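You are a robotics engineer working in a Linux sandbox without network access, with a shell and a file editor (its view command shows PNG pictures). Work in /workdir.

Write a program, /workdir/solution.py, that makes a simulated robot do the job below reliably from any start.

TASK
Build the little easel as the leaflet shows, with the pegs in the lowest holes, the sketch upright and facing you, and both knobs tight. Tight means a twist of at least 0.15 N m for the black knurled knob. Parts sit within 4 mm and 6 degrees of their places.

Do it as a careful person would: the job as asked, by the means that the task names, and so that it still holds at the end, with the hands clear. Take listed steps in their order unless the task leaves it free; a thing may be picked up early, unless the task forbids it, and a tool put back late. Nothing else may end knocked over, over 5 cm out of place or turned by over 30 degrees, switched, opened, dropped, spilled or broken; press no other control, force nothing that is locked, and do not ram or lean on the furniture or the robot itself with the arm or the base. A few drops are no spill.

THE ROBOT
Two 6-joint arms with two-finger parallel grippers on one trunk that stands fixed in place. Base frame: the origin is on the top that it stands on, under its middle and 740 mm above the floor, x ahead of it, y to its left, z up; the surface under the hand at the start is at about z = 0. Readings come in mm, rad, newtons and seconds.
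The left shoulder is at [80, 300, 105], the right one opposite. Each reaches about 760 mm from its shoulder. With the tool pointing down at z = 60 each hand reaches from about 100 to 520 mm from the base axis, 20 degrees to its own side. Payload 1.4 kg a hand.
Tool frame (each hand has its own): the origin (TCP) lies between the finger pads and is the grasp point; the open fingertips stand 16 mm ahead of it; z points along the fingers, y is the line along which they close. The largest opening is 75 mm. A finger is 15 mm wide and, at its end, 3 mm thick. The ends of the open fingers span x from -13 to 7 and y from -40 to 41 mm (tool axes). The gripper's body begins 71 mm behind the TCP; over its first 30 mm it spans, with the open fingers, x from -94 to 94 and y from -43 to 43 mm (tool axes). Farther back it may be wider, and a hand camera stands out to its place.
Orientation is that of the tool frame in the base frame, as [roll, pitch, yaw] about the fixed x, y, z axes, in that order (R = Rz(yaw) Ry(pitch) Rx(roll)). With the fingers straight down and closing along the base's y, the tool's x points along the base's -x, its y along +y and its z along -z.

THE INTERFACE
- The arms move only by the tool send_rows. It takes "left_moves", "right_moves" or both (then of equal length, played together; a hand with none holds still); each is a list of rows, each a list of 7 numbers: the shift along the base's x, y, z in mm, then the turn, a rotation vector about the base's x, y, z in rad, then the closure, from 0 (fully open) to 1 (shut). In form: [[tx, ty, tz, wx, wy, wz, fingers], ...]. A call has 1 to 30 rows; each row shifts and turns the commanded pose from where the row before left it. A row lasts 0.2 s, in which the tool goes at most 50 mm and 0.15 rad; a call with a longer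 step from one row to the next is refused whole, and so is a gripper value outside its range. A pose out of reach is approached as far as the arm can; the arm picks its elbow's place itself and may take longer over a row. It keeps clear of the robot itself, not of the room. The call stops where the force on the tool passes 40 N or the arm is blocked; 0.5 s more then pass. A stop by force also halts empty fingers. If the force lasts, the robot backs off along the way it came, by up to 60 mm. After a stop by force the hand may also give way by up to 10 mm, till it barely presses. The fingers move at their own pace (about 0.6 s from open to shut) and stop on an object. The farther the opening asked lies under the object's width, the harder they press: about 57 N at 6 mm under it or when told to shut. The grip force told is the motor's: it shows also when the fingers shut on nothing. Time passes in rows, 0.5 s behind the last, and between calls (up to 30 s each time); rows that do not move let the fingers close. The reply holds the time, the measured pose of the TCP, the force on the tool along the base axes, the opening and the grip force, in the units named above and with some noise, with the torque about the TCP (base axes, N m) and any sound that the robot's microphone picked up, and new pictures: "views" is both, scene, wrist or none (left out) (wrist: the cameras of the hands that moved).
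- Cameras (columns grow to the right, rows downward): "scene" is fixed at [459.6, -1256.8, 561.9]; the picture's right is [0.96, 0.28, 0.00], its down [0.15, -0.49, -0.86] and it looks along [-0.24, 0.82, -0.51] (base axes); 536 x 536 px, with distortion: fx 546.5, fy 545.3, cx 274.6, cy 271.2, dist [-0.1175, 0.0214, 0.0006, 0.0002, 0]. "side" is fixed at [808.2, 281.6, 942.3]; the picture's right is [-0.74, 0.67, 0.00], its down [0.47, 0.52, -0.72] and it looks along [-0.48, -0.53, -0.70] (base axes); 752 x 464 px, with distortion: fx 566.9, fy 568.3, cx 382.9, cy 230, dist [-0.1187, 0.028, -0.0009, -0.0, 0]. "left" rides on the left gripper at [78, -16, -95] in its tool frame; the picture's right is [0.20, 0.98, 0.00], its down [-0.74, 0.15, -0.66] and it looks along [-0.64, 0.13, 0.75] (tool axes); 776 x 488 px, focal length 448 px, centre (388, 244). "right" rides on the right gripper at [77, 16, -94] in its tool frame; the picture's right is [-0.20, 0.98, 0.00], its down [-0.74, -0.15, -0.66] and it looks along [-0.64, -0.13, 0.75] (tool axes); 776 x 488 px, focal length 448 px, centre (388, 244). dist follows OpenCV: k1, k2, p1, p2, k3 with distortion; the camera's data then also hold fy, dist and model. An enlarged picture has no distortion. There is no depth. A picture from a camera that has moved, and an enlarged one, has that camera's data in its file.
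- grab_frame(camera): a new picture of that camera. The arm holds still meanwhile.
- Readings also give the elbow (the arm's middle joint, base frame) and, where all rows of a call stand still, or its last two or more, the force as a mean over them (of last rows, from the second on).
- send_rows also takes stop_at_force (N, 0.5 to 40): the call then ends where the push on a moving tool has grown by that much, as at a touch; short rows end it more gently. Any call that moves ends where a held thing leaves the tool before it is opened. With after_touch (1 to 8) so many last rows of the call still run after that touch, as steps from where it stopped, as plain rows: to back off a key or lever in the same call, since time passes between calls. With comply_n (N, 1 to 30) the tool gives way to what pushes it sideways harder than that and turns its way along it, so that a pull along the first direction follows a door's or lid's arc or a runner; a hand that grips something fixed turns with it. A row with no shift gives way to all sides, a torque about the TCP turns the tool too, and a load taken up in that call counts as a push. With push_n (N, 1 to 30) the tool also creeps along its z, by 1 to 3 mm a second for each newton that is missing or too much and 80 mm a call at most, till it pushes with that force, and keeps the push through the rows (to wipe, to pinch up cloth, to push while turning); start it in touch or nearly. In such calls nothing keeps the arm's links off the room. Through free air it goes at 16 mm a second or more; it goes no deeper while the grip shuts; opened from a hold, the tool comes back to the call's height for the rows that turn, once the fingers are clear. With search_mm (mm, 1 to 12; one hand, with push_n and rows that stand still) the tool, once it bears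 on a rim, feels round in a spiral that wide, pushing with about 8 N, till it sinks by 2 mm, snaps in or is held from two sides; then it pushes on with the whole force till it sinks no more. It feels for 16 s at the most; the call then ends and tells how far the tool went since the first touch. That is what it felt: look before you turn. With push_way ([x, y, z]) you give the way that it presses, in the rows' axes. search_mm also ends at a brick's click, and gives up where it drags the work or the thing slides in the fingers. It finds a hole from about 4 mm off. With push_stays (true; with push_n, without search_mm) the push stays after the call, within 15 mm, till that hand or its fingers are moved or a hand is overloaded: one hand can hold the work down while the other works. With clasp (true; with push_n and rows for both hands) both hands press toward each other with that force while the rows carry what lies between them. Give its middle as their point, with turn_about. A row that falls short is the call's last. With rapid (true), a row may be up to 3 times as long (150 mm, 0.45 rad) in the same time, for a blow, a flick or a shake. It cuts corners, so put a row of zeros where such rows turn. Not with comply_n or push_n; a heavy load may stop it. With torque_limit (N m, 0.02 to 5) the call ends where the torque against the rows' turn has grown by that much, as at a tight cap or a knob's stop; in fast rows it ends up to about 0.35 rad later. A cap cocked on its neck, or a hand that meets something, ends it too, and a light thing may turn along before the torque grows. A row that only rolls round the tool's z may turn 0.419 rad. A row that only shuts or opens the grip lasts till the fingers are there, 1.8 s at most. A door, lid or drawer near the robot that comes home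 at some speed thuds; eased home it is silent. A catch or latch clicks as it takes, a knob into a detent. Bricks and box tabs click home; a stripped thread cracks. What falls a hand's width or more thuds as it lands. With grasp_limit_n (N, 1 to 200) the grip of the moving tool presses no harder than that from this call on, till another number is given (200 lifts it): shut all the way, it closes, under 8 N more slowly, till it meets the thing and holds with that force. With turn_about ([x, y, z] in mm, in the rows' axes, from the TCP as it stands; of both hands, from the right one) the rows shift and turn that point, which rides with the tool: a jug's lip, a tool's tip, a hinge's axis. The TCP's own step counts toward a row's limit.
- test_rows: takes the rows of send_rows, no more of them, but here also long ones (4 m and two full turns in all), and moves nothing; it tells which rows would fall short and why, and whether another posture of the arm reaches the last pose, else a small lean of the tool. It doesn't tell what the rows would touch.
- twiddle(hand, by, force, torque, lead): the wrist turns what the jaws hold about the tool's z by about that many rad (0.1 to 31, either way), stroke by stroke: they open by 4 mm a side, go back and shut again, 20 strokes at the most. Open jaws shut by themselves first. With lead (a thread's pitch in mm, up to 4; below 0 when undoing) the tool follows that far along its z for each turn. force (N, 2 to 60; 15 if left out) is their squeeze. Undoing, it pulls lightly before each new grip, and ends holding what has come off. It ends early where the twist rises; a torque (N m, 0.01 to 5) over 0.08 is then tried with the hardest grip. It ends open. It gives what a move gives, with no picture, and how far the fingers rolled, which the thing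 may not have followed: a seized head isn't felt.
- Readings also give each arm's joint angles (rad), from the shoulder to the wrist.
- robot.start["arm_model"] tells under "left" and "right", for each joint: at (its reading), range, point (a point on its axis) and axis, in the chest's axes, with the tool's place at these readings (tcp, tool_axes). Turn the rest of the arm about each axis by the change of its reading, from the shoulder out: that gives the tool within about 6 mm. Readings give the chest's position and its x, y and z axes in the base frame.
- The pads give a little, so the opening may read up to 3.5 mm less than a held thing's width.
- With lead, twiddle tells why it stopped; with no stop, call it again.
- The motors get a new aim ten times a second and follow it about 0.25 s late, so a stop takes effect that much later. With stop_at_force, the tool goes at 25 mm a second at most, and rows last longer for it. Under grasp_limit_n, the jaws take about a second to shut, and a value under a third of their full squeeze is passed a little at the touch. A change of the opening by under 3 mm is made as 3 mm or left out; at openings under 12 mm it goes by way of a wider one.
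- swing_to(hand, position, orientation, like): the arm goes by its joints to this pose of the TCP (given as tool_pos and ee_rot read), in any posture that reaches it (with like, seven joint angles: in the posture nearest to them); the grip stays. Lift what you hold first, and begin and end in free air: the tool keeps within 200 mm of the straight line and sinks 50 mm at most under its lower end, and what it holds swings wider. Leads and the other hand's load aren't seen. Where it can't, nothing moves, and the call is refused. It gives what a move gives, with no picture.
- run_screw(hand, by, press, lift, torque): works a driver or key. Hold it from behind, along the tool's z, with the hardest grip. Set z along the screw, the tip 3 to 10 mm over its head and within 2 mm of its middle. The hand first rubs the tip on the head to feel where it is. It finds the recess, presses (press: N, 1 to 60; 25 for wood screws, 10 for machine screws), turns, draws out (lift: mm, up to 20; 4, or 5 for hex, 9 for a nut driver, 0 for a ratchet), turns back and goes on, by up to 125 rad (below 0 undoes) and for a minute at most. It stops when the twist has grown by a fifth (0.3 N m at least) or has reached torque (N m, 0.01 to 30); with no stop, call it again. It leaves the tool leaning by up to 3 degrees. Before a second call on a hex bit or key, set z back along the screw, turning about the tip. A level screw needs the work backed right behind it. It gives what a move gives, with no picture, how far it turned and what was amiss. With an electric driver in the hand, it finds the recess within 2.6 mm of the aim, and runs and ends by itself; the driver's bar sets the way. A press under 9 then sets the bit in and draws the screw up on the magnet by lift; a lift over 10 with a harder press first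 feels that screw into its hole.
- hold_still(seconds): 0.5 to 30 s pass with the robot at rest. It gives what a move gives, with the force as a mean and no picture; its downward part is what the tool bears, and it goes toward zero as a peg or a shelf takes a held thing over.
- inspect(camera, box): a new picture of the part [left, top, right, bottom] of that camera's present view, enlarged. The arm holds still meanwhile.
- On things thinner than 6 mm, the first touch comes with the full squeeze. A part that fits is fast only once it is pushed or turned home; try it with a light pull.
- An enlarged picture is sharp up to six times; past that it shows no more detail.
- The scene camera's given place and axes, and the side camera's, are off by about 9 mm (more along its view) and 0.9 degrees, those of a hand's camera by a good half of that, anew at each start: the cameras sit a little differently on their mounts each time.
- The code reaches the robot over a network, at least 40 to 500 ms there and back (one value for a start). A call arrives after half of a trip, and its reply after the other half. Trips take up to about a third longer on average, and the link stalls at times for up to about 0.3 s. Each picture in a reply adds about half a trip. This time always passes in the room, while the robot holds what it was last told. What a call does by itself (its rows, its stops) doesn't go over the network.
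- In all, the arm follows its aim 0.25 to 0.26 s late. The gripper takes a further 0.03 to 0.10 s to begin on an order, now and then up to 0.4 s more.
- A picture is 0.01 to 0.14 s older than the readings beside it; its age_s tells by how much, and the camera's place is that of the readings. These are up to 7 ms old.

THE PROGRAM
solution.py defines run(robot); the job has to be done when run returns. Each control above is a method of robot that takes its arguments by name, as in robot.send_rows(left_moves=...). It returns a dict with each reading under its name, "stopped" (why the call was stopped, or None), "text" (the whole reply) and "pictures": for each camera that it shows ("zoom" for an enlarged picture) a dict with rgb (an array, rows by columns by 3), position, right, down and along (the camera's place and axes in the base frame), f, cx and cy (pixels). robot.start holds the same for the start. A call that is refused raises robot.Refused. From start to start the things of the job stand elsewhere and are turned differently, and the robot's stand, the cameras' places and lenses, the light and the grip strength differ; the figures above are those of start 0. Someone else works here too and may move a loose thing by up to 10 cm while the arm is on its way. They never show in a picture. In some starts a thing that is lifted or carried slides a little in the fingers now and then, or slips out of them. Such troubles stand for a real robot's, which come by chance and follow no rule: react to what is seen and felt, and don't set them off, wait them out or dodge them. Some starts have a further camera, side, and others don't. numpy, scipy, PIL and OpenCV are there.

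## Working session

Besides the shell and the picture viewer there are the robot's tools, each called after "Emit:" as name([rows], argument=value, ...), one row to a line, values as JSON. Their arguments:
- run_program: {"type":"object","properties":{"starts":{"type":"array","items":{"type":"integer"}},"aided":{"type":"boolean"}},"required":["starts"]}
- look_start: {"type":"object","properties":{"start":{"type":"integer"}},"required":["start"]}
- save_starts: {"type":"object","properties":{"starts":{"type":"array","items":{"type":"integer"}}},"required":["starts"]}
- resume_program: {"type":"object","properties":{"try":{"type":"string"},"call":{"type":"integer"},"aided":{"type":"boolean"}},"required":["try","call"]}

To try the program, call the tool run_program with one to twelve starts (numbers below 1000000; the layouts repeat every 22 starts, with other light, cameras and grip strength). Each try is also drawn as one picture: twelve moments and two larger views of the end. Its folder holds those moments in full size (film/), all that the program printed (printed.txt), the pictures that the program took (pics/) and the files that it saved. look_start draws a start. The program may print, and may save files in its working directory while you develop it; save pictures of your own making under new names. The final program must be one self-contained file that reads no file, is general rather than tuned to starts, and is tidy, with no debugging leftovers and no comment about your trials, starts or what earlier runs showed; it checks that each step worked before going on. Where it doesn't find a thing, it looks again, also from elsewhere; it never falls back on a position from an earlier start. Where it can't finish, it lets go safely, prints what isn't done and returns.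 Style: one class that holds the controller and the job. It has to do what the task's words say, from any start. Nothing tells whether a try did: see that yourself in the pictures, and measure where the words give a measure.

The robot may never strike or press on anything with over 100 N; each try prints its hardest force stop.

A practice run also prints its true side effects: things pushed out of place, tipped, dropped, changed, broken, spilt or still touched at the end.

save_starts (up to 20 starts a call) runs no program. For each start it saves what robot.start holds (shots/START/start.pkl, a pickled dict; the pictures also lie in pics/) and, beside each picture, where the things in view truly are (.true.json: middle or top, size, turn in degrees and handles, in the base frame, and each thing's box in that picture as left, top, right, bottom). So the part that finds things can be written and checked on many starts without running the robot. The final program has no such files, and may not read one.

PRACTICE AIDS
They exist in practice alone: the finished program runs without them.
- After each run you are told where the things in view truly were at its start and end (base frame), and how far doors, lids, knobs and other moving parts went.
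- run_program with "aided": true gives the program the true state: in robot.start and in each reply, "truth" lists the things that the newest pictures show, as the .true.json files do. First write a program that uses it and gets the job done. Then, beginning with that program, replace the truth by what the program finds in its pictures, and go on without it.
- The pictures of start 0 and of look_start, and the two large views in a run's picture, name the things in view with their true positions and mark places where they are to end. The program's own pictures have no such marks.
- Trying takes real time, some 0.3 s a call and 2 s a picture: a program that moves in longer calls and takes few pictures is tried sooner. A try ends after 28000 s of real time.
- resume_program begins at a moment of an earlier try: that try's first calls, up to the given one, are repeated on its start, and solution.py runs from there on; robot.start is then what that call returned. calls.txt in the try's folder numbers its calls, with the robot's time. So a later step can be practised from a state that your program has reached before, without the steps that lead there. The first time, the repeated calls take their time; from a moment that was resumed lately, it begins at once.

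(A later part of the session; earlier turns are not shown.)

```bash
cd /workdir && cat core.py
```

```text
from things import *


class Setback(Exception):
    """A step did not go as it should."""


class Failure(Exception):
    """The job cannot be finished."""


class Core:
    def __init__(self, robot):
        self.robot = robot
        self.random = np.random.default_rng(1)
        self.closure = 0.0
        self.note(robot.start)
        self.aim = self.reading
        names = PARTS + ["scene", "side", "right", "zero", "flex", "play"]
        self.slot = {name: slice(6 * i, 6 * i + 6) for i, name in enumerate(names)}
        self.cover = np.zeros((6 * len(names),) * 2)
        self.parent, self.local = {"hand": None}, {}
        pictures = robot.start["pictures"]
        self.mount = inv(self.reading) @ camera_pose(pictures["right"])
        self.believe("zero", None, np.zeros(6), np.radians([1.5] * 3 + [2.2] * 3))
        self.believe("flex", None, FLEX.copy(), np.radians([0.01, 0.06, 0.08, 0.25, 0.25, 0.3]))
        self.believe("play", None, np.zeros(6), PLAY)
        self.believe("right", "hand", self.mount, spread(5, 0.6))
        self.lens = {name: {key: value for key, value in picture.items() if key != "rgb"} | {"size": picture["rgb"].shape}
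                     for name, picture in pictures.items()}
        self.fixed = [name for name in ("scene", "side") if name in pictures]
        for name in self.fixed:
            self.believe(name, None, camera_pose(pictures[name]), spread([8, 8, 14], 0.9))
        self.lost = {name: None for name in PARTS if name not in STOWED}
        for name in PARTS:
            self.believe(name, "holder" if name in STOWED else None, STOWED.get(name, UNSEEN), spread([0.5, 0.5, 0.2], 1))

    # ------------------------------------------------------------ what is where
    # One Kalman filter holds the arm's errors, the cameras' places and every part's pose on its parent.

    def note(self, reply):
        self.reading = frame(reply["right_tool_pos"], Rotation.from_euler("xyz", reply["right_ee_rot"]).as_matrix())
        self.width = max(reply["right_gripper_width"], 0.0)
        return reply

    def believe(self, name, parent, value, doubt):
        """Starts an estimate afresh, with deviations or a covariance for its doubt."""
        slot = self.slot[name]
        self.parent[name], self.local[name] = parent, value
        self.cover[slot, :] = self.cover[:, slot] = 0
        self.cover[slot, slot] = np.diag(doubt ** 2) if doubt.ndim == 1 else doubt

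    def lay(self, name, T, mm, degrees):
        """Starts afresh the estimate of a thing that lies on the table."""
        self.believe(name, None, T, room_doubt(name, T, [mm, mm, 0.3], [0.1, 0.1, degrees]))

    def loosen(self, name, share=1.0):
        """Adds to a thing's doubt a share of how it may have moved unnoticed: slipped, been pushed or settled."""
        parent, T = self.parent[name], self.local[name]
        if parent == "hand":
            A = adjoint(inv(T)) * spread([4, 0.3, 4], [0.8, 6, 0.8])
            doubt = A @ A.T
        elif parent is None:
            doubt = room_doubt(name, T, [10, 10, 0.2], [0.1, 0.1, 5])
        else:
            doubt = np.diag(spread(*LOOSENESS.get(kind(name), ([0.7, 0.7, 3], 1.5))) ** 2)
        self.cover[self.slot[name], self.slot[name]] += share ** 2 * doubt

    def bend(self, q):
        """By how much the joints truly stand beyond their readings."""
        return self.local["zero"] + self.local["play"] + self.local["flex"] * burden(q)

    def angles(self):
        q = joints(self.reading)
        return q + self.bend(q)

    def track(self, name):
        """A thing's pose in the room, and how it changes with the filter's state."""
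        T, J = np.eye(4), np.zeros((6, len(self.cover)))
        if name is None:
            return T, J
        if name == "hand":
            q = self.angles()
            F = chain(q)
            near = inv(F[6]) @ F[:6]
            axes = near[np.arange(6), :3, AXES]
            J[:, self.slot["zero"]] = J[:, self.slot["play"]] = np.c_[cross(near[:, :3, 3], axes), axes].T
            J[:, self.slot["flex"]] = J[:, self.slot["zero"]] * burden(q)
            return F[6], J
        T, J = self.track(self.parent[name])
        J = adjoint(inv(self.local[name])) @ J
        J[:, self.slot[name]] += np.eye(6)
        return T @ self.local[name], J

    def pose(self, name):
        return self.track(name)[0]

    def relation(self, base, name):
        (A, JA), (B, JB) = self.track(base), self.track(name)
        T = inv(A) @ B
        return T, JB - adjoint(inv(T)) @ JA

    def attach(self, name, parent, alike=np.eye(4)):
        """From now on the thing rides with this parent; alike turns its axes in a way that its shape does not show."""
        A = np.eye(len(self.cover))
        T, J = self.relation(parent, name)
        self.parent[name], self.local[name], A[self.slot[name]] = parent, T @ alike, adjoint(inv(alike)) @ J
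        self.cover = A @ self.cover @ A.T

    def absorb(self, base, name, pose, info, pull=np.zeros(6)):
        """Takes in a measured pose of one thing seen from another."""
        applied = np.zeros(len(self.cover))
        for _ in range(3):
            T, H = self.relation(base, name)
            gain = self.cover @ H.T @ np.linalg.inv(np.eye(6) + info @ H @ self.cover @ H.T)
            step = gain @ (info @ (untwist(inv(T) @ pose) + H @ applied) + pull) - applied
            applied += step
            for key, value in self.local.items():
                change = step[self.slot[key]]
                self.local[key] = value + change if value.ndim == 1 else value @ twist(change)
        self.cover = self.cover - gain @ info @ H @ self.cover
        self.cover = (self.cover + self.cover.T) / 2

    def shake(self, before):
        """After a move, the joints' small play no longer is what it was."""
        turned = np.degrees(np.abs(joints(before) - joints(self.reading)))
        keep = np.exp(-np.minimum(turned, 0.5) / 3 - turned / 20)
        slot = self.slot["play"]
        self.local["play"] = keep * self.local["play"]
        self.cover[slot, :] *= keep[:, None]
        self.cover[:, slot] *= keep
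        self.cover[slot, slot] += np.diag((1 - keep ** 2) * PLAY ** 2)

    def known(self):
        return [name for name in PARTS if not any(self.rides(name, other) for other in self.lost)]

    def rides(self, name, carrier):
        return name is not None and (name == carrier or self.rides(self.parent[name], carrier))

    def load(self, carrier="hand"):
        """All that rides on a carrier, each thing after those that carry it."""
        riders = [name for name in PARTS if self.parent[name] == carrier]
        return [carrier] * (carrier != "hand") + [name for rider in riders for name in self.load(rider)]

    def bearer(self, name):
        """The thing on the table or in the hand that carries this one, or the thing itself."""
        return name if self.parent[name] in (None, "hand") else self.bearer(self.parent[name])

    def assembly(self, names):
        """The shape of several things together, in the first one's frame."""
        return shape(SHAPES[kind(names[0])], *[placed(SHAPES[kind(name)], self.relation(names[0], name)[0]) for name in names[1:]])

    def outline(self, name):
        return apply(self.pose(name), WIRES[kind(name)])

    # ------------------------------------------------------------ seeing

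    def screens(self, camera, skip):
        """The solids that may hide things from a camera, in the camera's frame."""
        F, eye = chain(self.angles()), inv(self.pose(camera))
        bodies = [(SHAPES[kind(name)]["solids"], self.pose(name)) for name in self.known() if name not in skip]
        bodies += [([planes], F[link] @ shift(y=side * self.width / 2)) for link, side, planes, _ in ARM[2 * (camera == "right"):]]
        return [planes for solids, T in bodies for planes in moved(solids, eye @ T)]

    def picture(self, camera, points=None):
        """A view from that camera, enlarged round these points of the room where that shows more."""
        lens = self.lens[camera]
        size = np.array(lens["size"][1::-1], float)
        zoom = 1.0
        if points is not None:
            seen = apply(inv(self.pose(camera)), points)
            ray = (seen[:, :2] / np.maximum(seen[:, 2:], 1)).clip(-1, 1)
            ray *= 1 + (lens["dist"][0] if lens.get("dist") is not None else 0) * (ray ** 2).sum(1, keepdims=True)
            uv = (ray * lens["f"] + [lens["cx"], lens["cy"]]).clip(0, size)
            zoom = min(6.0, (size / (np.ptp(uv, axis=0) + 0.05 * lens["f"])).min(), seen[:, 2].mean() / lens["f"] / 0.2)
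        if zoom < 1.3:
            picture = self.robot.grab_frame(camera=camera)["pictures"][camera]
        else:
            half = size / zoom / 2
            middle = np.clip((uv.min(0) + uv.max(0)) / 2, half, size - half)
            window = [int(round(value)) for value in np.r_[middle - half, middle + half]]
            picture = self.robot.inspect(camera=camera, box=window)["pictures"]["zoom"]
        view = make_view(picture) | {"camera": camera}
        if camera == "right":
            self.reading = view["pose"] @ inv(self.mount)
        return view

    def match(self, view, names, model=None, hint=0):
        """Fits things, as one, to a view from where they are believed to be; the hint is what a glance has told."""
        T, H = self.relation(view["camera"], names[0])
        cover = np.linalg.inv(np.linalg.inv(1.5 * H @ self.cover @ H.T + np.diag(spread(0.2, 0.06) ** 2)) + hint)
        screens = [] if names == ["hand"] else self.screens(view["camera"], names)
        return fit(view, model or self.assembly(names), T, cover, screens)

    def accept(self, view, name, found, mm=0.15, degrees=0.1):
        """Takes in a fit, allowing for flaws of the model and the lens."""
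        flaws, ray = np.diag(spread(mm, degrees) ** 2), inv(found["pose"])[:3, 3]
        flaws[:3, :3] += np.outer(ray, ray) * (0.2 / np.ptp(WIRES.get(kind(name), 100 * np.eye(3)), axis=0).max()) ** 2
        soften = np.linalg.inv(np.eye(6) + found["info"] @ flaws)
        self.absorb(view["camera"], name, found["pose"], soften @ found["info"], soften @ found["pull"])

    def orient(self, view):
        """Finds roughly how a view lies from all that it shows together, so that no thing is taken for its neighbour."""
        eye = inv(self.pose(view["camera"]))
        names = [name for name in self.known() if not self.rides(name, "hand") and name != "leaflet"
                 and in_picture(view, pixels(view, apply(eye, self.outline(name)))).mean() > 0.25]
        if len(names) > 1:
            found = self.match(view, names)
            self.log("   orient", names, round(found["share"], 2), found["pieces"], round(found["odds"], 1))
            if found["share"] > 0.5 and found["pieces"] > 30:
                self.accept(view, names[0], found, 2.5, 0.6)

    def catch_up(self, view, name, found):
        """Seeks a thing that fits badly farther off, first alone and then with what carries it."""
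        needed = max(0.7, found["share"] + (-0.02 if found["odds"] > 4 else 0.12))
        for thing, share in ((name, 1), (self.bearer(name), 2)):
            if thing != "holder":
                cover = self.cover.copy()
                self.loosen(thing, share)
                wider = self.match(view, self.load(thing))
                moved_by = max(gap(wider["pose"], self.relation(view["camera"], thing)[0]))
                if wider["pieces"] >= 14 and wider["share"] > needed and moved_by > 2 * (share - 1):
                    self.log("   wider", thing, share, round(moved_by, 1))
                    if thing == name:
                        return wider
                    self.accept(view, thing, wider)
                    return self.match(view, [name])
                self.cover = cover
        return found

    def study(self, view, names):
        """Refines the named things from a view. Gives the share of its edges that each shows, unless it is hidden."""
        shares = {}
        for name in names:
            found = self.match(view, [name])
            if found["pieces"] >= 10 and (found["share"] < 0.8 or found["odds"] > 4):
                found = self.catch_up(view, name, found)
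            self.trace(view, name, found)
            if found["pieces"] >= 10 or found["share"] > 0.8:
                shares[name] = found["share"] * (found["odds"] < 5.5)
                if shares[name] > SEEN:
                    self.accept(view, name, found)
        return shares

    def look(self, names, camera="right", points=None):
        return self.study(self.picture(camera, points), names)

    def hidden(self, view, name):
        """The pixels that the arm and the other known things cover."""
        F, eye = chain(self.angles()), inv(self.pose(view["camera"]))
        clouds = [apply(eye, self.outline(other)) for other in self.known() if not self.rides(other, name)]
        clouds += [apply(eye @ F[link], points + Y * side * self.width / 2)
                   for link, side, _, points in ARM[2 * (view["camera"] == "right"):]]
        mask = np.zeros(view["rgb"].shape[:2], np.uint8)
        for points in clouds:
            if (points[:, 2] > 10).sum() > 2:
                cv2.fillConvexPoly(mask, cv2.convexHull(pixels(view, points[points[:, 2] > 10]).astype(np.int32)), 1)
        return mask > 0

    def glance(self, view, name, rest):
        """The likeliest poses of a thing that rests on the table in this way, going by colour alone."""
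        eye, hidden = inv(self.pose(view["camera"])), self.hidden(view, name)
        points = apply(rest, wire(SHAPES[kind(name)]["body"]))
        middle, cell = np.r_[(points.min(0) + points.max(0))[:2] / 2, 0], 4.0 if np.ptp(points) < 300 else 8.0
        table = np.moveaxis(np.mgrid[-200:820:cell, -1000:350:cell, 0:1], 0, 3)[:, :, 0]
        holder = self.pose("holder")
        ahead, top = apply(inv(holder), table)[..., 0], min(points[:, 2].max(), 20)
        tint = np.dstack([tints(view["rgb"]), ~hidden]).astype(np.float32)
        high, low = (cv2.remap(tint, pixels(view, apply(eye, table + height * Z)).astype(np.float32), None, cv2.INTER_LINEAR)
                     for height in (top, 0))
        inside = likeness(high[..., :2], TINTS[kind(name)]) * high[..., 2]
        around = np.maximum(*(likeness(level[..., :2], TINTS["table"]) * level[..., 2] for level in (high, low)))
        near = cv2.blur(inside, (3, 3) if np.ptp(points, axis=0)[:2].min() < 40 else (11, 11))
        places = np.argwhere((near > 0.1) & (ahead > TABLE[0]) & (ahead < TABLE[1]))
        if not len(places):
            return
        score, headings = footprints(inside, around, places, (points - middle)[:, :2], heading(holder) + np.arange(-90, 90, 6), cell)
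        places = table[tuple(places.T)]
        for _ in range(3):
            at = score.argmax()
            T = flat(*places[at, :2], headings[at]) @ frame(-middle)
            uv = pixels(view, apply(eye @ T, points))
            shown = (~hidden[tuple(uv[in_picture(view, uv)].astype(int).T[::-1])]).sum() / len(uv)
            self.log("   glance", name, places[at, :2], headings[at], score[at].round(2), round(shown, 2))
            fits = min(score[at] / max(shown, 0.3) + 0.4 * (name == "leaflet"), 1)
            if fits > 0.62 and shown > 0.35:
                yield T @ rest, inv(rest) @ about(middle, turn(Z, 180)) @ rest, fits, shown
            score[np.linalg.norm(places - places[at], axis=1) < 35] = 0

    def find(self, view, name):
        """Seeks a thing anywhere on the table in a view: by its colour, by its plain body, and then its way round."""
        before = self.cover.copy(), dict(self.local), dict(self.parent)
        names = self.load(name)
        for T, flip, score in list(self.glance(view, name, LYING if kind(name) == "upright" else np.eye(4))):
            self.lay(name, T, 80, 30)
            found = self.match(view, names, SHAPES[kind(name)]["body"], np.linalg.inv(room_doubt(name, T, [5, 5, 30], [20, 20, 3])))
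            self.log("   body", name, round(found["share"], 2), found["pieces"])
            if found["share"] > 0.6:
                self.accept(view, name, found)
                shares = []
                for _ in range(2):
                    self.attach(name, None, flip)
                    shares.append(self.match(view, names)["share"])
                self.log("   ways", np.round(shares, 2))
                if max(shares) > max(0.68, 1.55 - score) and (np.ptp(shares) > 0.08 or kind(name) in ("trough", "rail", "knob")):
                    self.attach(name, None, flip if shares[0] > shares[1] else np.eye(4))
                    return self.study(view, [name]).get(name, 0) > SEEN
            self.cover, self.local, self.parent = before[0].copy(), dict(before[1]), dict(before[2])
        return False

    def see_fingers(self, view):
        found = self.match(view, ["hand"], finger_outline(self.width))
        if found["share"] > 0.7:
            self.accept(view, "hand", found)

    # ------------------------------------------------------------ keeping clear

    def obstacles(self, skip=(), placed=None):
        """What the arm must keep clear of: (solids, lowest corner, highest corner) in the room's frame."""
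        poses = {name: self.pose(name) for name in PARTS if not self.rides(name, "hand")} | (placed or {})
        bodies = [(moved(SHAPES[kind(name)]["solids"], T), apply(T, WIRES[kind(name)]))
                  for name, T in poses.items() if name not in skip]
        bodies += [([hull(points)], points) for points in [*ROBOT, apply(self.pose("holder"), WALL)]]
        return [(solids, points.min(0), points.max(0)) for solids, points in bodies]

    def slack(self, q):
        """How far in degrees the joints, and their readings, are from the nearest limit."""
        zero = self.local["zero"]
        return np.degrees(np.minimum(q - LIMITS[0] - zero.clip(0), LIMITS[1] - q + zero.clip(None, 0)).min(-1))

    def clearance(self, q, obstacles, width, carried=np.zeros((0, 3)), far=40.0):
        """For each set of joint angles, how near the arm and what it carries come to anything, in mm."""
        F = chain(np.atleast_2d(q))
        clouds = [(link, points + Y * side * width / 2) for link, side, _, points in ARM] + [(6, carried)]
        cloud = np.concatenate([points @ F[:, link, :3, :3].transpose(0, 2, 1) + F[:, link, None, :3, 3]
                                for link, points in clouds], axis=1)
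        room = np.minimum(cloud[..., 2], far)
        x, y, z = np.ascontiguousarray(cloud.reshape(-1, 3).T)
        for solids, low, high in obstacles:
            near = np.flatnonzero(np.abs(y - (low[1] + high[1]) / 2) < (high[1] - low[1]) / 2 + far)
            for values, i in ((z, 2), (x, 0)):
                near = near[np.abs(values[near] - (low[i] + high[i]) / 2) < (high[i] - low[i]) / 2 + far]
            for planes in solids if len(near) else ():
                distance = (planes[:, :3] @ cloud.reshape(-1, 3)[near].T - planes[:, 3:]).max(0)
                room.flat[near] = np.minimum(room.flat[near], distance)
        return room.min(1)

    def strain(self, poses, obstacles=None, width=0.0, cost=0.0):
        """A cost for each row of tool poses, which grows near joint limits and obstacles; inf where one is impossible."""
        q = joints(poses)
        free = self.slack(q).min(-1)
        cost = cost + np.where(free > 2.5, 0.12 * np.clip(14 - free, 0, None), np.inf)
        if obstacles is not None:
            room = np.full(len(cost), 12.0)
            for angles, opening in zip(q.transpose(1, 0, 2), np.broadcast_to(width, q.shape[1])):
                index = np.flatnonzero(np.isfinite(cost) & (room > 1.5))
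                for part in np.array_split(index, len(index) // 60 + 1) if len(index) else ():
                    room[part] = np.minimum(room[part], self.clearance(angles[part], obstacles, opening, far=12.0))
            cost = cost + np.where(room > 1.5, 5 / room.clip(1), np.inf)
        return cost

    def carried(self):
        return np.concatenate([np.zeros((0, 3))] + [apply(self.relation("hand", name)[0], WIRES[kind(name)])
                                                    for name in self.load()])

    def route(self, goal, margin):
        """Joint angles that lead to the goal's and keep clear of everything."""
        obstacles, carried = self.obstacles(), self.carried()
        width = max(self.width, 75 * (1 - self.closure))
        ends = np.array([self.angles(), goal])
        room = self.clearance(ends, obstacles, width, carried)
        lever = np.array([420, 400, 330, 230, 180, 110])

        def spare(q):
            away = np.linalg.norm((q[:, None] - ends) * lever, axis=2)
            needed = np.minimum(margin, (np.minimum(room - 1.5, 0.75 * room) + 0.12 * away).min(1))
            return self.clearance(q, obstacles, width, carried) - needed

        def extend(a, b):
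            """How far toward b the way from a is free."""
            q = np.linspace(a, b, int(np.linalg.norm((b - a) * lever) / 16) + 2)
            for first in range(1, len(q), 12):
                blocked = np.flatnonzero(spare(q[first:first + 12]) < 0)
                if len(blocked):
                    return q[max(first + blocked[0] - 2, 0)]
            return b

        T = chain(ends)[:, 6]
        targets = [joints(shift(z=up) @ T[end] @ shift(z=-back)) for up, back in ((40, 0), (0, 45), (70, 45)) for end in (0, 1)]
        trees, path = [[[ends[0]]], [[ends[1]]]], list(ends) if (extend(*ends) == goal).all() else None
        for attempt in range(0 if path else 500):
            lift = self.random.normal(size=6) * [0.5, 0.7, 0.7, 1, 0.7, 1] - [0, 0.7, 0.7, 0.7, 0, 0]
            target = ends[0] + self.random.uniform() * (goal - ends[0]) + min(0.2 + attempt / 100, 0.8) * lift
            target = np.clip(targets[attempt] if attempt < len(targets) else target, LIMITS[0] + 0.1, LIMITS[1] - 0.1)
            for tree in (trees[attempt % 2], trees[1 - attempt % 2]):
                branch = min(tree, key=lambda branch: np.linalg.norm((branch[-1] - target) * lever))
                target = extend(branch[-1], target)
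                tree.append(branch + [target])
            if (trees[0][-1][-1] == trees[1][-1][-1]).all():
                path = trees[0][-1] + trees[1][-1][-2::-1]
                break
        if not path:
            raise Setback("the arm finds no free way")
        for attempt in range(30 if len(path) > 2 else 0):
            length = np.r_[0, np.linalg.norm(np.diff(path, axis=0) * lever, axis=1).cumsum()]
            places = length[np.sort(self.random.choice(len(path), 2, False))] if attempt % 3 else np.sort(self.random.uniform(0, length[-1], 2))
            a, b = np.array([np.interp(places, length, column) for column in np.transpose(path)]).T
            if np.linalg.norm((b - a) * lever) < np.ptp(places) - 8 and (extend(a, b) == b).all():
                path = [q for q, at in zip(path, length) if at < places[0]] + [a, b] + [q for q, at in zip(path, length) if at > places[1]]
        return path

    def viewpoint(self, points, toward, skip):
        """A pose of the tool from which its camera sees these points well, from about that direction."""
        count, middle = 2500, (points.min(0) + points.max(0)) / 2
        distance = 150 + 0.6 * np.ptp(points, axis=0).max()
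        back = unit(toward) + 0.45 * self.random.normal(size=(count, 3))
        back /= np.linalg.norm(back, axis=1)[:, None]
        right = cross(self.random.normal(size=(count, 3)), back)
        right /= np.linalg.norm(right, axis=1)[:, None]
        C = np.tile(np.eye(4), (count, 1, 1))
        stretch = self.random.uniform(0.85, 1.5, count)
        C[:, :3] = np.stack([right, cross(right, back), -back, middle + back * distance * stretch[:, None]], axis=2)
        C = C @ turn(X, -9)
        q = joints(C @ inv(self.local["right"]))
        cost = (np.abs(q - self.angles()) @ [1.5, 1, 1, 0.7, 0.7, 0.5] * 0.12 + 2.5 * (1 - back @ unit(toward))
                + 0.8 * np.abs(np.log(stretch)) + np.where(self.slack(q) > 6, 0, np.inf))
        best = np.argsort(cost)[:60]
        best = best[np.isfinite(cost[best])]
        if len(best):
            best = best[self.clearance(q[best], self.obstacles(), self.width, self.carried()) > 35][:20]
        if not len(best):
            raise Setback("the hand finds no place to look from")
        screens = [planes for solids, _, _ in self.obstacles(skip) for planes in solids]
        hidden = [behind(points[::len(points) // 60 + 1], C[i, :3, 3], screens, 1.0).mean() for i in best]
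        return chain(q[best[np.argmin(cost[best] + 2 * np.array(hidden))]])[6]

    # ------------------------------------------------------------ moving
    # self.aim is what the tool's pose would read if nothing held the arm back.

    def as_read(self, T):
        """What the tool's pose reads when it truly is this one."""
        q = joints(T)
        return chain(q - self.bend(q))[6]

    def send(self, poses, pace, rest=2, **options):
        """Moves the aim through these poses, by no more than the pace in mm a row."""
        rows, before = [], self.reading
        for pose in poses:
            step = np.r_[pose[:3, 3] - self.aim[:3, 3], rotvec(pose @ inv(self.aim))]
            count = int(max(np.linalg.norm(step[:3]) / pace, np.linalg.norm(step[3:]) / min(0.14, pace / 150))) + 1
            rows += [[*map(float, step / count), self.closure]] * count
            self.aim = pose
        rows += [[0.0] * 6 + [self.closure]] * rest
        for first in range(0, len(rows), 30):
            reply = self.note(self.robot.send_rows(right_moves=rows[first:first + 30], **options))
            if reply["stopped"]:
                self.aim = self.reading
                break
        self.shake(before)
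        return reply

    def travel(self, T, margin=22.0):
        """Goes to a pose by a free way."""
        nodes = self.route(joints(T), margin)
        q = np.concatenate([np.linspace(a, b, 10) for a, b in zip(nodes, nodes[1:])])
        F = chain(q)[:, 6]
        length = np.r_[0, np.cumsum([max(np.multiply(gap(A, B), (1, 6))) for A, B in zip(F, F[1:])])]
        share = np.linspace(0, 1, int(length[-1] / (26 if self.load() else 36)) + 3)[1:]
        places = length[-1] * (share - np.sin(2 * np.pi * share) / 14)
        poses = [self.as_read(T) for T in chain(np.array([np.interp(places, length, column) for column in q.T]).T)[:, 6]]
        self.aim = self.reading
        stopped = self.send(poses, 48)["stopped"]
        if stopped:
            raise Setback(f"the arm was stopped on its way: {stopped}")

    def follow(self, poses, pace=15.0, **options):
        """Aims through these poses, whatever the tool may touch."""
        return self.send([self.as_read(T) for T in poses], pace, **options)

    def go(self, T, pace=15.0):
        """Goes straight to a pose from where the tool hangs free."""
        self.aim = self.reading
        self.follow([T], pace)

    def settle(self, T, within, tries=2, point=(0, 0, 0)):
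        """Corrects till a point of the tool is where it would be in this pose."""
        for _ in range(tries):
            now = self.pose("hand")
            if np.linalg.norm(apply(now, point) - apply(T, point)) < within and gap(now, T)[1] < within:
                break
            self.go(between(now, T, 0.75))
        self.aim = self.reading

    def relax(self):
        """Takes the aim back to where the tool is held, so that it does not spring away when it lets go."""
        if gap(self.aim, self.reading)[0] > 1.5:
            self.send([self.reading], 8, rest=0)

    def spread_to(self, width):
        """Sets the opening in mm that the fingers take during the next move."""
        self.closure = float(np.clip(1 - width / 75, 0, 1))

    def grip(self, width, force=200):
        """Opens or shuts to a width in mm, with no more than a force in N."""
        self.spread_to(width)
        self.send([], 1, rest=1, grasp_limit_n=force)
        return self.width
```

```bash
cd /workdir && sed -n 1,400p job.py
```

```text
from itertools import pairwise, product
from core import *


class Job(Core):
    def __init__(self, robot):
        super().__init__(robot)
        self.current = self.spot = self.origin = None
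        self.retrying = False
        self.mends = dict.fromkeys(ORDER, 0)
        self.tight = set()

    # ------------------------------------------------------------ finding

    def seek(self, view):
        """Refines the known things from a view, and seeks the lost ones in it."""
        self.orient(view)
        shares = self.study(view, self.known())
        for name in PARTS:
            if name in self.lost and (name not in STOWED and self.find(view, name)
                                      or self.lost[name] is not None and self.study(view, [name]).get(name, 0) > 0.8):
                del self.lost[name]
            if "holder" in self.lost:
                break
        return shares

    def survey(self, more):
        """Looks over the table, stretch by stretch, till nothing is lost."""
        for pan, side in SURVEY:
            if self.lost and (pan > -30 or "holder" not in self.lost):
                T = overlooking(pan + more + heading(self.pose("holder")), side)
                if self.clearance(joints(T), self.obstacles(), self.width, self.carried())[0] > 20:
                    self.travel(T, 35)
                    self.seek(self.picture("right"))

    def behold(self, points, toward, skip=()):
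        """Looks at these points of the room from about that side."""
        self.withdraw()
        self.travel(self.viewpoint(points, toward, skip), 35)
        return self.seek(self.picture("right"))

    def calibrate(self):
        """Sees the things from several sides, which shows where the cameras are and how the arm errs."""
        for camera in list(self.fixed):
            before = self.cover.copy(), dict(self.local)
            view = self.picture(camera, np.r_[self.outline("plinth"), self.outline("holder")])
            self.orient(view)
            shares = self.study(view, self.known())
            if sum(share > 0.75 for share in shares.values()) < max(len(shares) / 2, 2):
                self.cover, self.local = before
                self.fixed.remove(camera)
        for name, angle in (("plinth", 0), ("plinth", 120), ("holder", -60)):
            self.behold(self.outline(name), apply(turn(Z, angle), [0.6, 0, 1]), [name])

    def regard(self, name):
        """Looks at a part with every camera; gives the shares of its edges that they show."""
        names = self.company(name)
        looks = [self.look(names)] + [self.look(names, camera, self.outline(name)) for camera in self.fixed]
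        return [shares[name] for shares in looks if name in shares]

    def confirm(self, name):
        """Looks at a part from up to three sides. It is lost if they show that it is not there."""
        shares = []
        for _ in range(3):
            self.loosen(name, 0.5)
            toward = Z + np.r_[self.random.normal(size=2), 0] * (1 if self.parent[name] else 0.3)
            self.withdraw()
            self.travel(self.viewpoint(self.outline(name), toward, [name]), 35)
            shares += self.regard(name)
            if max(shares, default=0) > 0.75:
                return
        if max(shares, default=1) < SEEN:
            self.lose(name)

    def lose(self, name):
        self.lost[name] = self.outline(name).mean(0)
        raise Setback(f"the {name} is not where it was")

    def miss(self, looks):
        """Gives up for lost a loose thing that these looks clearly do not show."""
        for name in PARTS:
            best = max((shares[name] for shares in looks if name in shares), default=1)
            if best < 0.4 and self.parent[name] is None and name not in ("holder", "leaflet") and not self.retrying:
                self.lose(name)

    def review(self):
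        """Checks with the fixed cameras that the loose things still lie where they did."""
        points = np.concatenate([self.outline(name) for name in ["plinth"] + ORDER])
        self.miss([self.look(self.known(), camera, points) for camera in self.fixed])

    def locate(self):
        """Seeks what is lost round where it was, and then all over the table."""
        for name, attempt in product(PARTS, range(3)):
            if self.lost.get(name) is not None:
                area = corners(-130, 130, -130, 130, 0, 20) + self.lost[name] * [1, 1, 0]
                self.behold(area, Z + np.r_[self.random.normal(size=2), 0] * attempt / 3)
        for more in (0, 16, -12):
            self.survey(more)
        self.lost.pop("leaflet", None)
        if self.lost:
            raise Failure(f"nowhere to be seen: {', '.join(self.lost)}")

    # ------------------------------------------------------------ planning

    def mounted(self, name):
        return self.parent[name] == HOSTS[name] and name not in self.lost

    def seat(self, name):
        """Where a part belongs, going by the parts that carry it."""
        if name in BARS:
            level = np.clip(self.pose(name)[2, 3], SEATS[name][2, 3], 225)
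            a, b = (apply(self.local[f"upright {i}"], level * Z) for i in (1, 2))
            return self.pose("plinth") @ flat(*(a + b)[:2] / 2, np.degrees(np.arctan2(a[0] - b[0], b[1] - a[1]))) @ SEATS[name]
        T = self.pose(HOSTS[name]) @ inv(SEATS.get(HOSTS[name], np.eye(4))) @ SEATS[name]
        if name in KNOBS:
            return T @ shift(*apply(inv(T) @ self.pose(f"upright {name[-1]}"), 231 * Z)[:2])
        return T

    def options(self, name):
        """A part's grasps in all its alike turns, with their costs."""
        cost, G = map(np.array, zip(*GRASPS[kind(name)]))
        return np.repeat(cost[:, None], len(alike(name)), axis=1), alike(name) @ G[:, None]

    def pick_strain(self, name, T, G, cost, obstacles):
        """The cost of each grasp for taking a part from this pose, or for putting it there."""
        tool, width = (T @ G).reshape(-1, 4, 4), WIDTHS[kind(name)] + 14
        cost = cost.ravel() + np.where((tool[:, 2, 2] < -0.3) & (np.abs(tool[:, 2, 1]) < 0.3), 0, np.inf)
        poses = np.stack([tool, tool @ shift(z=-45), shift(z=40) @ tool], axis=1)
        if obstacles is not None:
            screens = [planes for solids, _, _ in obstacles for planes in solids]
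            top = apply(T, WIRES[kind(name)]).mean(0) + 12 * Z
            cost += sum(4 * behind((poses[:, i] @ MOUNT)[:, :3, 3], top, screens, -8) for i in (0, 1))
        return self.strain(poses, obstacles, width, cost).reshape(G.shape[:-2])

    def seat_strain(self, name, G, cost, plinth):
        """The cost of each grasp for bringing a part to its seat, with the plinth at this pose."""
        placed = {"plinth": plinth} | {other: plinth @ SEATS[other] for other in ORDER[:ORDER.index(name)]}
        seat, lead, width = plinth @ SEATS[name], LEADS[kind(name)], WIDTHS[kind(name)]
        tool = G.reshape(-1, 4, 4)
        poses = np.stack([seat @ tool, seat @ shift(z=lead.entry + lead.clear + 14) @ tool, seat @ tool @ shift(z=-30)], axis=1)
        return self.strain(poses, self.obstacles([name], placed), width + 8, cost.ravel()).reshape(cost.shape)

    def floor_room(self, name, poses):
        """For each pose of a part, how near it comes to other things on the table, or to the table's edge."""
        others = [self.outline(other) for other in PARTS if not self.rides(other, name)]
        points = np.concatenate(others + [skin(corners(-50, 50, -100, 100, 0, 5) + STAND, 15)])
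        local = np.einsum("nji,nmj->nmi", poses[:, :3, :3], points[points[:, 2] < 32] - poses[:, None, :3, 3])
        low, high = WIRES[kind(name)].min(0), WIRES[kind(name)].max(0)
        room = (np.abs(local - (low + high) / 2) - (high - low) / 2).max(2).min(1)
        forward = (inv(self.pose("holder")) @ poses)[:, 0] @ np.c_[corners(*np.c_[low, high].ravel()), np.ones(8)].T
        beyond = forward.max(1) - 320
        return np.minimum(room, np.maximum(30 - beyond / 2, -beyond) if name == "plinth" else 10 - beyond)

    def plan(self, name):
        """How to take a part: the grasp, and its alike turn for the seat or else a spot where to take it anew."""
        T, (cost, G) = self.pose(name), self.options(name)
        obstacles = self.obstacles([name])
        picks = self.pick_strain(name, T, G, cost, obstacles)
        seats = self.seat_strain(name, G, 0 * cost, self.pose("plinth"))
        way = np.abs(joints(T @ G)[:, :, None] - joints(self.pose("plinth") @ SEATS[name] @ G)[:, None]).sum(-1)
        total = picks[:, :, None] + seats[:, None] + 0.15 * way
        if np.isfinite(total.min()):
            i, a, b = np.unravel_index(total.argmin(), total.shape)
            return G[i, a], G[i, a] @ inv(G[i, b]), None
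        first, second = ([i for i in np.argsort(c, axis=None)[:24] if np.isfinite(c.flat[i])] for c in (picks, seats + cost))
        if not first or not second:
            raise Setback(f"no grasp on the {name} suits")
        first, second = ((G.reshape(-1, 4, 4)[index], c.flat[index]) for index, c in ((first, picks), (second, seats + cost)))
        if kind(name) == "brace":
            first = first[0], first[1] + 3 * (first[0][:, :3, 1] @ second[0][0, :3, 1] < 0)
        lying = shift(-T[0, 3], -T[1, 3], -self.outline(name)[:, 2].min()) @ T
        spots = np.array([flat(*STAND[:2], pan) @ flat(reach, 0, yaw) @ lying
                          for reach in range(220, 441, 30) for pan in range(-70, 61, 8) for yaw in range(0, 360, 15)])
        spots = spots[(inv(self.pose("holder")) @ spots)[:, 0, 3] > 0]
        room = self.floor_room(name, spots)
        spots, rough = spots[room > 25], 40 / room[room > 25]
        rough += (np.linalg.norm(spots[:, :2, 3] - T[:2, 3], axis=1) + np.linalg.norm(spots[:, :2, 3] - self.pose("plinth")[:2, 3], axis=1)) / 400
        base = rough + sum(self.pick_strain(name, spots[:, None] @ g, np.eye(4)[None, None].repeat(len(spots), 0).repeat(len(g), 1),
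                                            np.tile(c, (len(spots), 1)), None).min(1) for g, c in (first, second))
        best = np.inf, None, None
        for i in np.argsort(base)[:25]:
            if base[i] < best[0] - 1:
                down, up = (self.pick_strain(name, spots[i], g, c, obstacles) for g, c in (first, second))
                best = min(best, (rough[i] + down.min() + up.min(), first[0][down.argmin()], spots[i]), key=lambda item: item[0])
        if best[1] is None:
            raise Setback(f"there is no spot to take the {name} anew")
        return best[1], np.eye(4), best[2]

    # ------------------------------------------------------------ taking and leaving

    def company(self, name, T=None):
        """A part, after the big things near it that help to place it in a picture."""
        at = (self.pose(name) if T is None else T)[:3, 3]
        near = [other for other in ("plinth", "holder", "upright 1", "upright 2", "ledge", "sketch", "clamp", "rail")
                if other != name and other not in self.lost and np.linalg.norm(self.outline(other) - at, axis=1).min() < 130]
        return near + [name]

    def expect(self, name, names, needed=SEEN):
        """Looks at things, among them a part that has to be where it is thought to be."""
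        shares = self.look(names)
        if shares.get(name, 1) < needed:
            if self.parent[name] is None:
                self.lose(name)
            raise Setback(f"the {name} does not show as it should")
        self.miss([shares])

    def reach(self, name, G, width, spare=14):
        """Brings the open fingers round a part."""
        goal = self.pose(name) @ G
        mm, degrees = gap(self.pose("hand"), goal)
        if mm < 45 and self.pose("hand")[:3, 1] @ goal[:3, 1] > 0.98 and self.width > width + 3:
            self.aim = self.reading
            self.follow([between(self.pose("hand"), goal, share) for share in np.linspace(0, 1, int(max(mm, degrees) / 5) + 2)[1:]])
            self.look(self.company(name))
        else:
            self.withdraw()
            self.spread_to(width + spare)
            self.travel(shift(z=15) @ goal @ shift(z=-45))
            self.expect(name, self.known(), SEEN if self.retrying or self.parent[name] else 0.75)
            self.go(self.pose(name) @ G @ shift(z=-22))
            self.expect(name, self.company(name))
            if spare < 10:
                self.settle(self.pose(name) @ G @ shift(z=-12), 0.9, 4)
            self.go(self.pose(name) @ G, 8)
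        self.settle(self.pose(name) @ G, 1.3)

    def shut(self, name, width):
        if not -4.5 < self.grip(0, 25 if width == WIDTHS["trough"] else 200) - width < 2:
            raise Setback(f"the fingers missed the {name}")

    def take(self, name, G, turned):
        """Takes a part, which then lies between the pads, and lifts it."""
        self.reach(name, G, WIDTHS[kind(name)])
        self.shut(name, WIDTHS[kind(name)])
        self.attach(name, "hand")
        A = adjoint(G) * spread([0.5, 2, 0.5], [1.5, 1, 1.5])
        self.cover[self.slot[name], self.slot[name]] += A @ A.T
        A = adjoint(inv(G))
        self.absorb("hand", name, inv(G), A.T @ np.diag(spread([30, 0.3, 30], [0.5, 30, 0.5]) ** -2) @ A)
        self.attach(name, "hand", turned)
        self.origin = self.pose(name)
        if not self.engaged(name):
            self.go(shift(z=40) @ self.pose("hand"), 10)

    def holding(self, name, T):
        """The tool's pose that has the held part at this pose."""
        return T @ inv(self.local[name])

    def check_hold(self, name, slip):
        """Allows for a slip of the held part."""
        if self.width < WIDTHS[kind(name)] - 4.5:
            raise Setback(f"the {name} has slipped out")
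        self.loosen(name, slip)

    def withdraw(self):
        """Draws the open fingers back if they are near anything."""
        if self.clearance(self.angles(), self.obstacles(), self.width)[0] < 9:
            self.go(self.pose("hand") @ shift(z=-35))

    def put_down(self, name, spot):
        self.travel(self.holding(name, shift(z=25) @ spot))
        self.check_hold(name, 0.25)
        self.miss([self.look(self.known())])
        self.go(self.holding(name, shift(z=3) @ spot))
        self.settle(self.holding(name, shift(z=3) @ spot), 1.5, 1)
        self.follow([self.holding(name, shift(z=-2) @ spot)], 3)
        T = self.pose(name)
        self.relax()
        self.grip(WIDTHS[kind(name)] + 10)
        self.lay(name, shift(*(T - spot)[:2, 3]) @ spot, 2, 2)
        self.look(self.company(name))

    def fetch(self, name):
        """Gets a part into the hand so that it can be brought to its seat."""
        for _ in range(3):
            if self.parent[name] != "hand":
                G, turned, self.spot = self.plan(name)
                self.take(name, G, turned)
            if self.spot is None:
                return
            self.put_down(name, self.spot)
        raise Setback(f"the {name} cannot be taken as its seat needs")

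    # ------------------------------------------------------------ fitting

    def off_seat(self, name):
        d = untwist(inv(self.seat(name)) @ self.pose(name))
        return np.r_[d[:3], np.degrees(d[3:])]

    def engaged(self, name):
        """Whether a part has found its way in."""
        off, lead = self.off_seat(name), LEADS[kind(name)]
        return -8 < off[2] < lead.entry - (lead.rise + depth_of(lead)) / 2 and np.hypot(*off[:2]) < 4

    def sits(self, name):
        off = self.off_seat(name)
        return off[2] < (2 if kind(name) == "peg" else 2.8) and np.hypot(*off[:2]) < 3.5 and np.hypot(*off[3:5]) < 6

    def look_at_seat(self, name, all_round=False, slip=0.05):
        """Looks at the held part and at where it goes, with the hand's camera or with all."""
        top = self.seat(name) @ shift(z=np.clip(self.off_seat(name)[2], 0, LEADS[kind(name)].entry))
        points = np.r_[apply(top, corners(-30, 30, -30, 30, -50, 30)), self.outline(name)]
        self.check_hold(name, slip)
        names = self.company(name, top)
        looks = [self.look(names)]
        if all_round or min(looks[0].values(), default=0) < SEEN:
            looks += [self.look(names, camera, points) for camera in self.fixed]
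        for carrier in ("plinth", "hand"):
            if max([shares[other] for shares in looks for other in shares if self.rides(other, carrier)], default=1) < SEEN:
                raise Setback(f"the {name} and the easel do not show as they should")

    def hover(self, name, pose):
        """Brings the held part to a pose, seen from its seat, by what the cameras show."""
        tip = self.local[name][:3, 3]
        self.go(self.holding(name, self.seat(name) @ pose), 10)
        for number in range(3):
            self.settle(self.holding(name, self.seat(name) @ pose), 1.0, 2, tip)
            self.look_at_seat(name, number == 0)
            miss = (inv(self.seat(name)) @ self.pose(name) - pose)[:3, 3]
            self.log("hover", name, miss)
            if np.linalg.norm(miss * [1, 1, 0.6]) < 1.5:
                break
        self.settle(self.holding(name, self.seat(name) @ pose), 1.0, 1, tip)

    def lead(self, name, way, pace):
        """Moves the held part along a way like that of lead_in, and allows for what its touch may have shifted."""
        seat = self.seat(name)
        self.follow([pressing(self.holding(name, seat @ pose), apply(seat @ pose, point), -seat[:3, 2], depth)
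                     for pose, depth, point in way], pace)
        self.jolt()

    def jolt(self):
        """Allows for what a touch may have shifted on the easel."""
        self.loosen("plinth", 0.15)
        for other in self.load("plinth"):
            self.loosen(other, 0.1 if kind(other) in ("trough", "brace", "plinth") else 0.4)
        self.bind()

    def bind(self):
        """Takes in that the uprights run through the holes of the bars that are on."""
        for (name, (height, play)), (number, y) in product(BARS.items(), enumerate(POSTS, 1)):
            if self.mounted(name):
                T, hole = self.relation(f"upright {number}", name)[0], np.array([0, y, height])
                A = adjoint(frame(-hole))[:2] / play
                self.absorb(f"upright {number}", name, shift(*-apply(T, hole)[:2]) @ T, A.T @ A)

    def push_home(self, name):
        """Pushes a part that has found its way in down to its seat, wiggling it where it sticks."""
        before, stalls = np.inf, 0
        floor = shift(z=9 * (name == "clamp" and not self.mends[name]))
        for _ in range(12):
            now = inv(self.seat(name) @ floor) @ self.pose(name)
            left = now[2, 3]
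            stalls += left > before - 2
            if left < 1.4 + 0.6 * stalls or stalls > 3:
                break
            before, goal = left, frame(now[:3, 3] * max(1 - LEADS[kind(name)].stroke / left, 0))
            wiggle, way = 0.7 * stalls + (kind(name) == "peg"), []
            for share in np.arange(1, 13) / 12:
                aside = wiggle * (share < 1) * np.array([np.cos(4 * np.pi * share), np.sin(4 * np.pi * share)])
                pose = frame(between(now, goal, share)[:3, 3], between(now, goal, min(3 * share, 1))[:3, :3])
                way.append((floor @ shift(*aside) @ pose, 2 * (stalls > 0 or pose[2, 3] < 0.5), np.zeros(3)))
            self.relax()
            self.lead(name, way, 6)
            self.look_at_seat(name, kind(name) == "ledge", 0.15)
            self.log("pushed", name, self.off_seat(name))

    def insert(self, name):
        """Leads the held part into its seat."""
        lead = LEADS[kind(name)]
        ways = [lead_in(name, (x, y)) for x in lead.sides for y in WAYS]
        tools = self.seat(name) @ np.array([[way[0][0], way[-3][0]] for way in ways]) @ inv(self.local[name])
        cost = self.strain(tools, self.obstacles(), self.width)
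        if not np.isfinite(cost.min()):
            cost = self.strain(tools)
        if not np.isfinite(cost.min()) and kind(name) not in ("peg", "sketch"):
            self.spot = self.origin
            raise Setback(f"the {name} lies askew in the fingers")
        if lead.rise:
            cost += [20 * (way[0][2] @ inv(self.local[name])[:3, 2] < 0) for way in ways]
        ways = [ways[i] for i in np.argsort(cost) if cost[i] <= cost.min() + 10]
        self.log("ways", cost)
        above = self.seat(name) @ shift(z=lead.clear + 14) @ ways[0][0][0]
        self.travel(self.holding(name, above))
        self.look_at_seat(name, True, 0.25)
        if lead.clear:
            self.settle(self.holding(name, self.seat(name) @ shift(z=lead.clear + 8) @ ways[0][0][0]), 2, 2, self.local[name][:3, 3])
        for attempt in range(8):
            aside = shift(*self.random.normal(size=2) * min(attempt / 3, 1))
            way = [(aside @ pose, depth, point) for pose, depth, point in ways[attempt % len(ways)]]
            self.hover(name, way[0][0])
            self.lead(name, way[1:], 2.5)
            self.look_at_seat(name, bool(lead.rise), 0.15)
            self.log("led in", name, self.off_seat(name))
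            if self.engaged(name):
                return
            self.relax()
            self.follow([self.holding(name, self.seat(name) @ shift(z=lead.entry + 5))], 6)
        raise Setback(f"the {name} does not go in")
```

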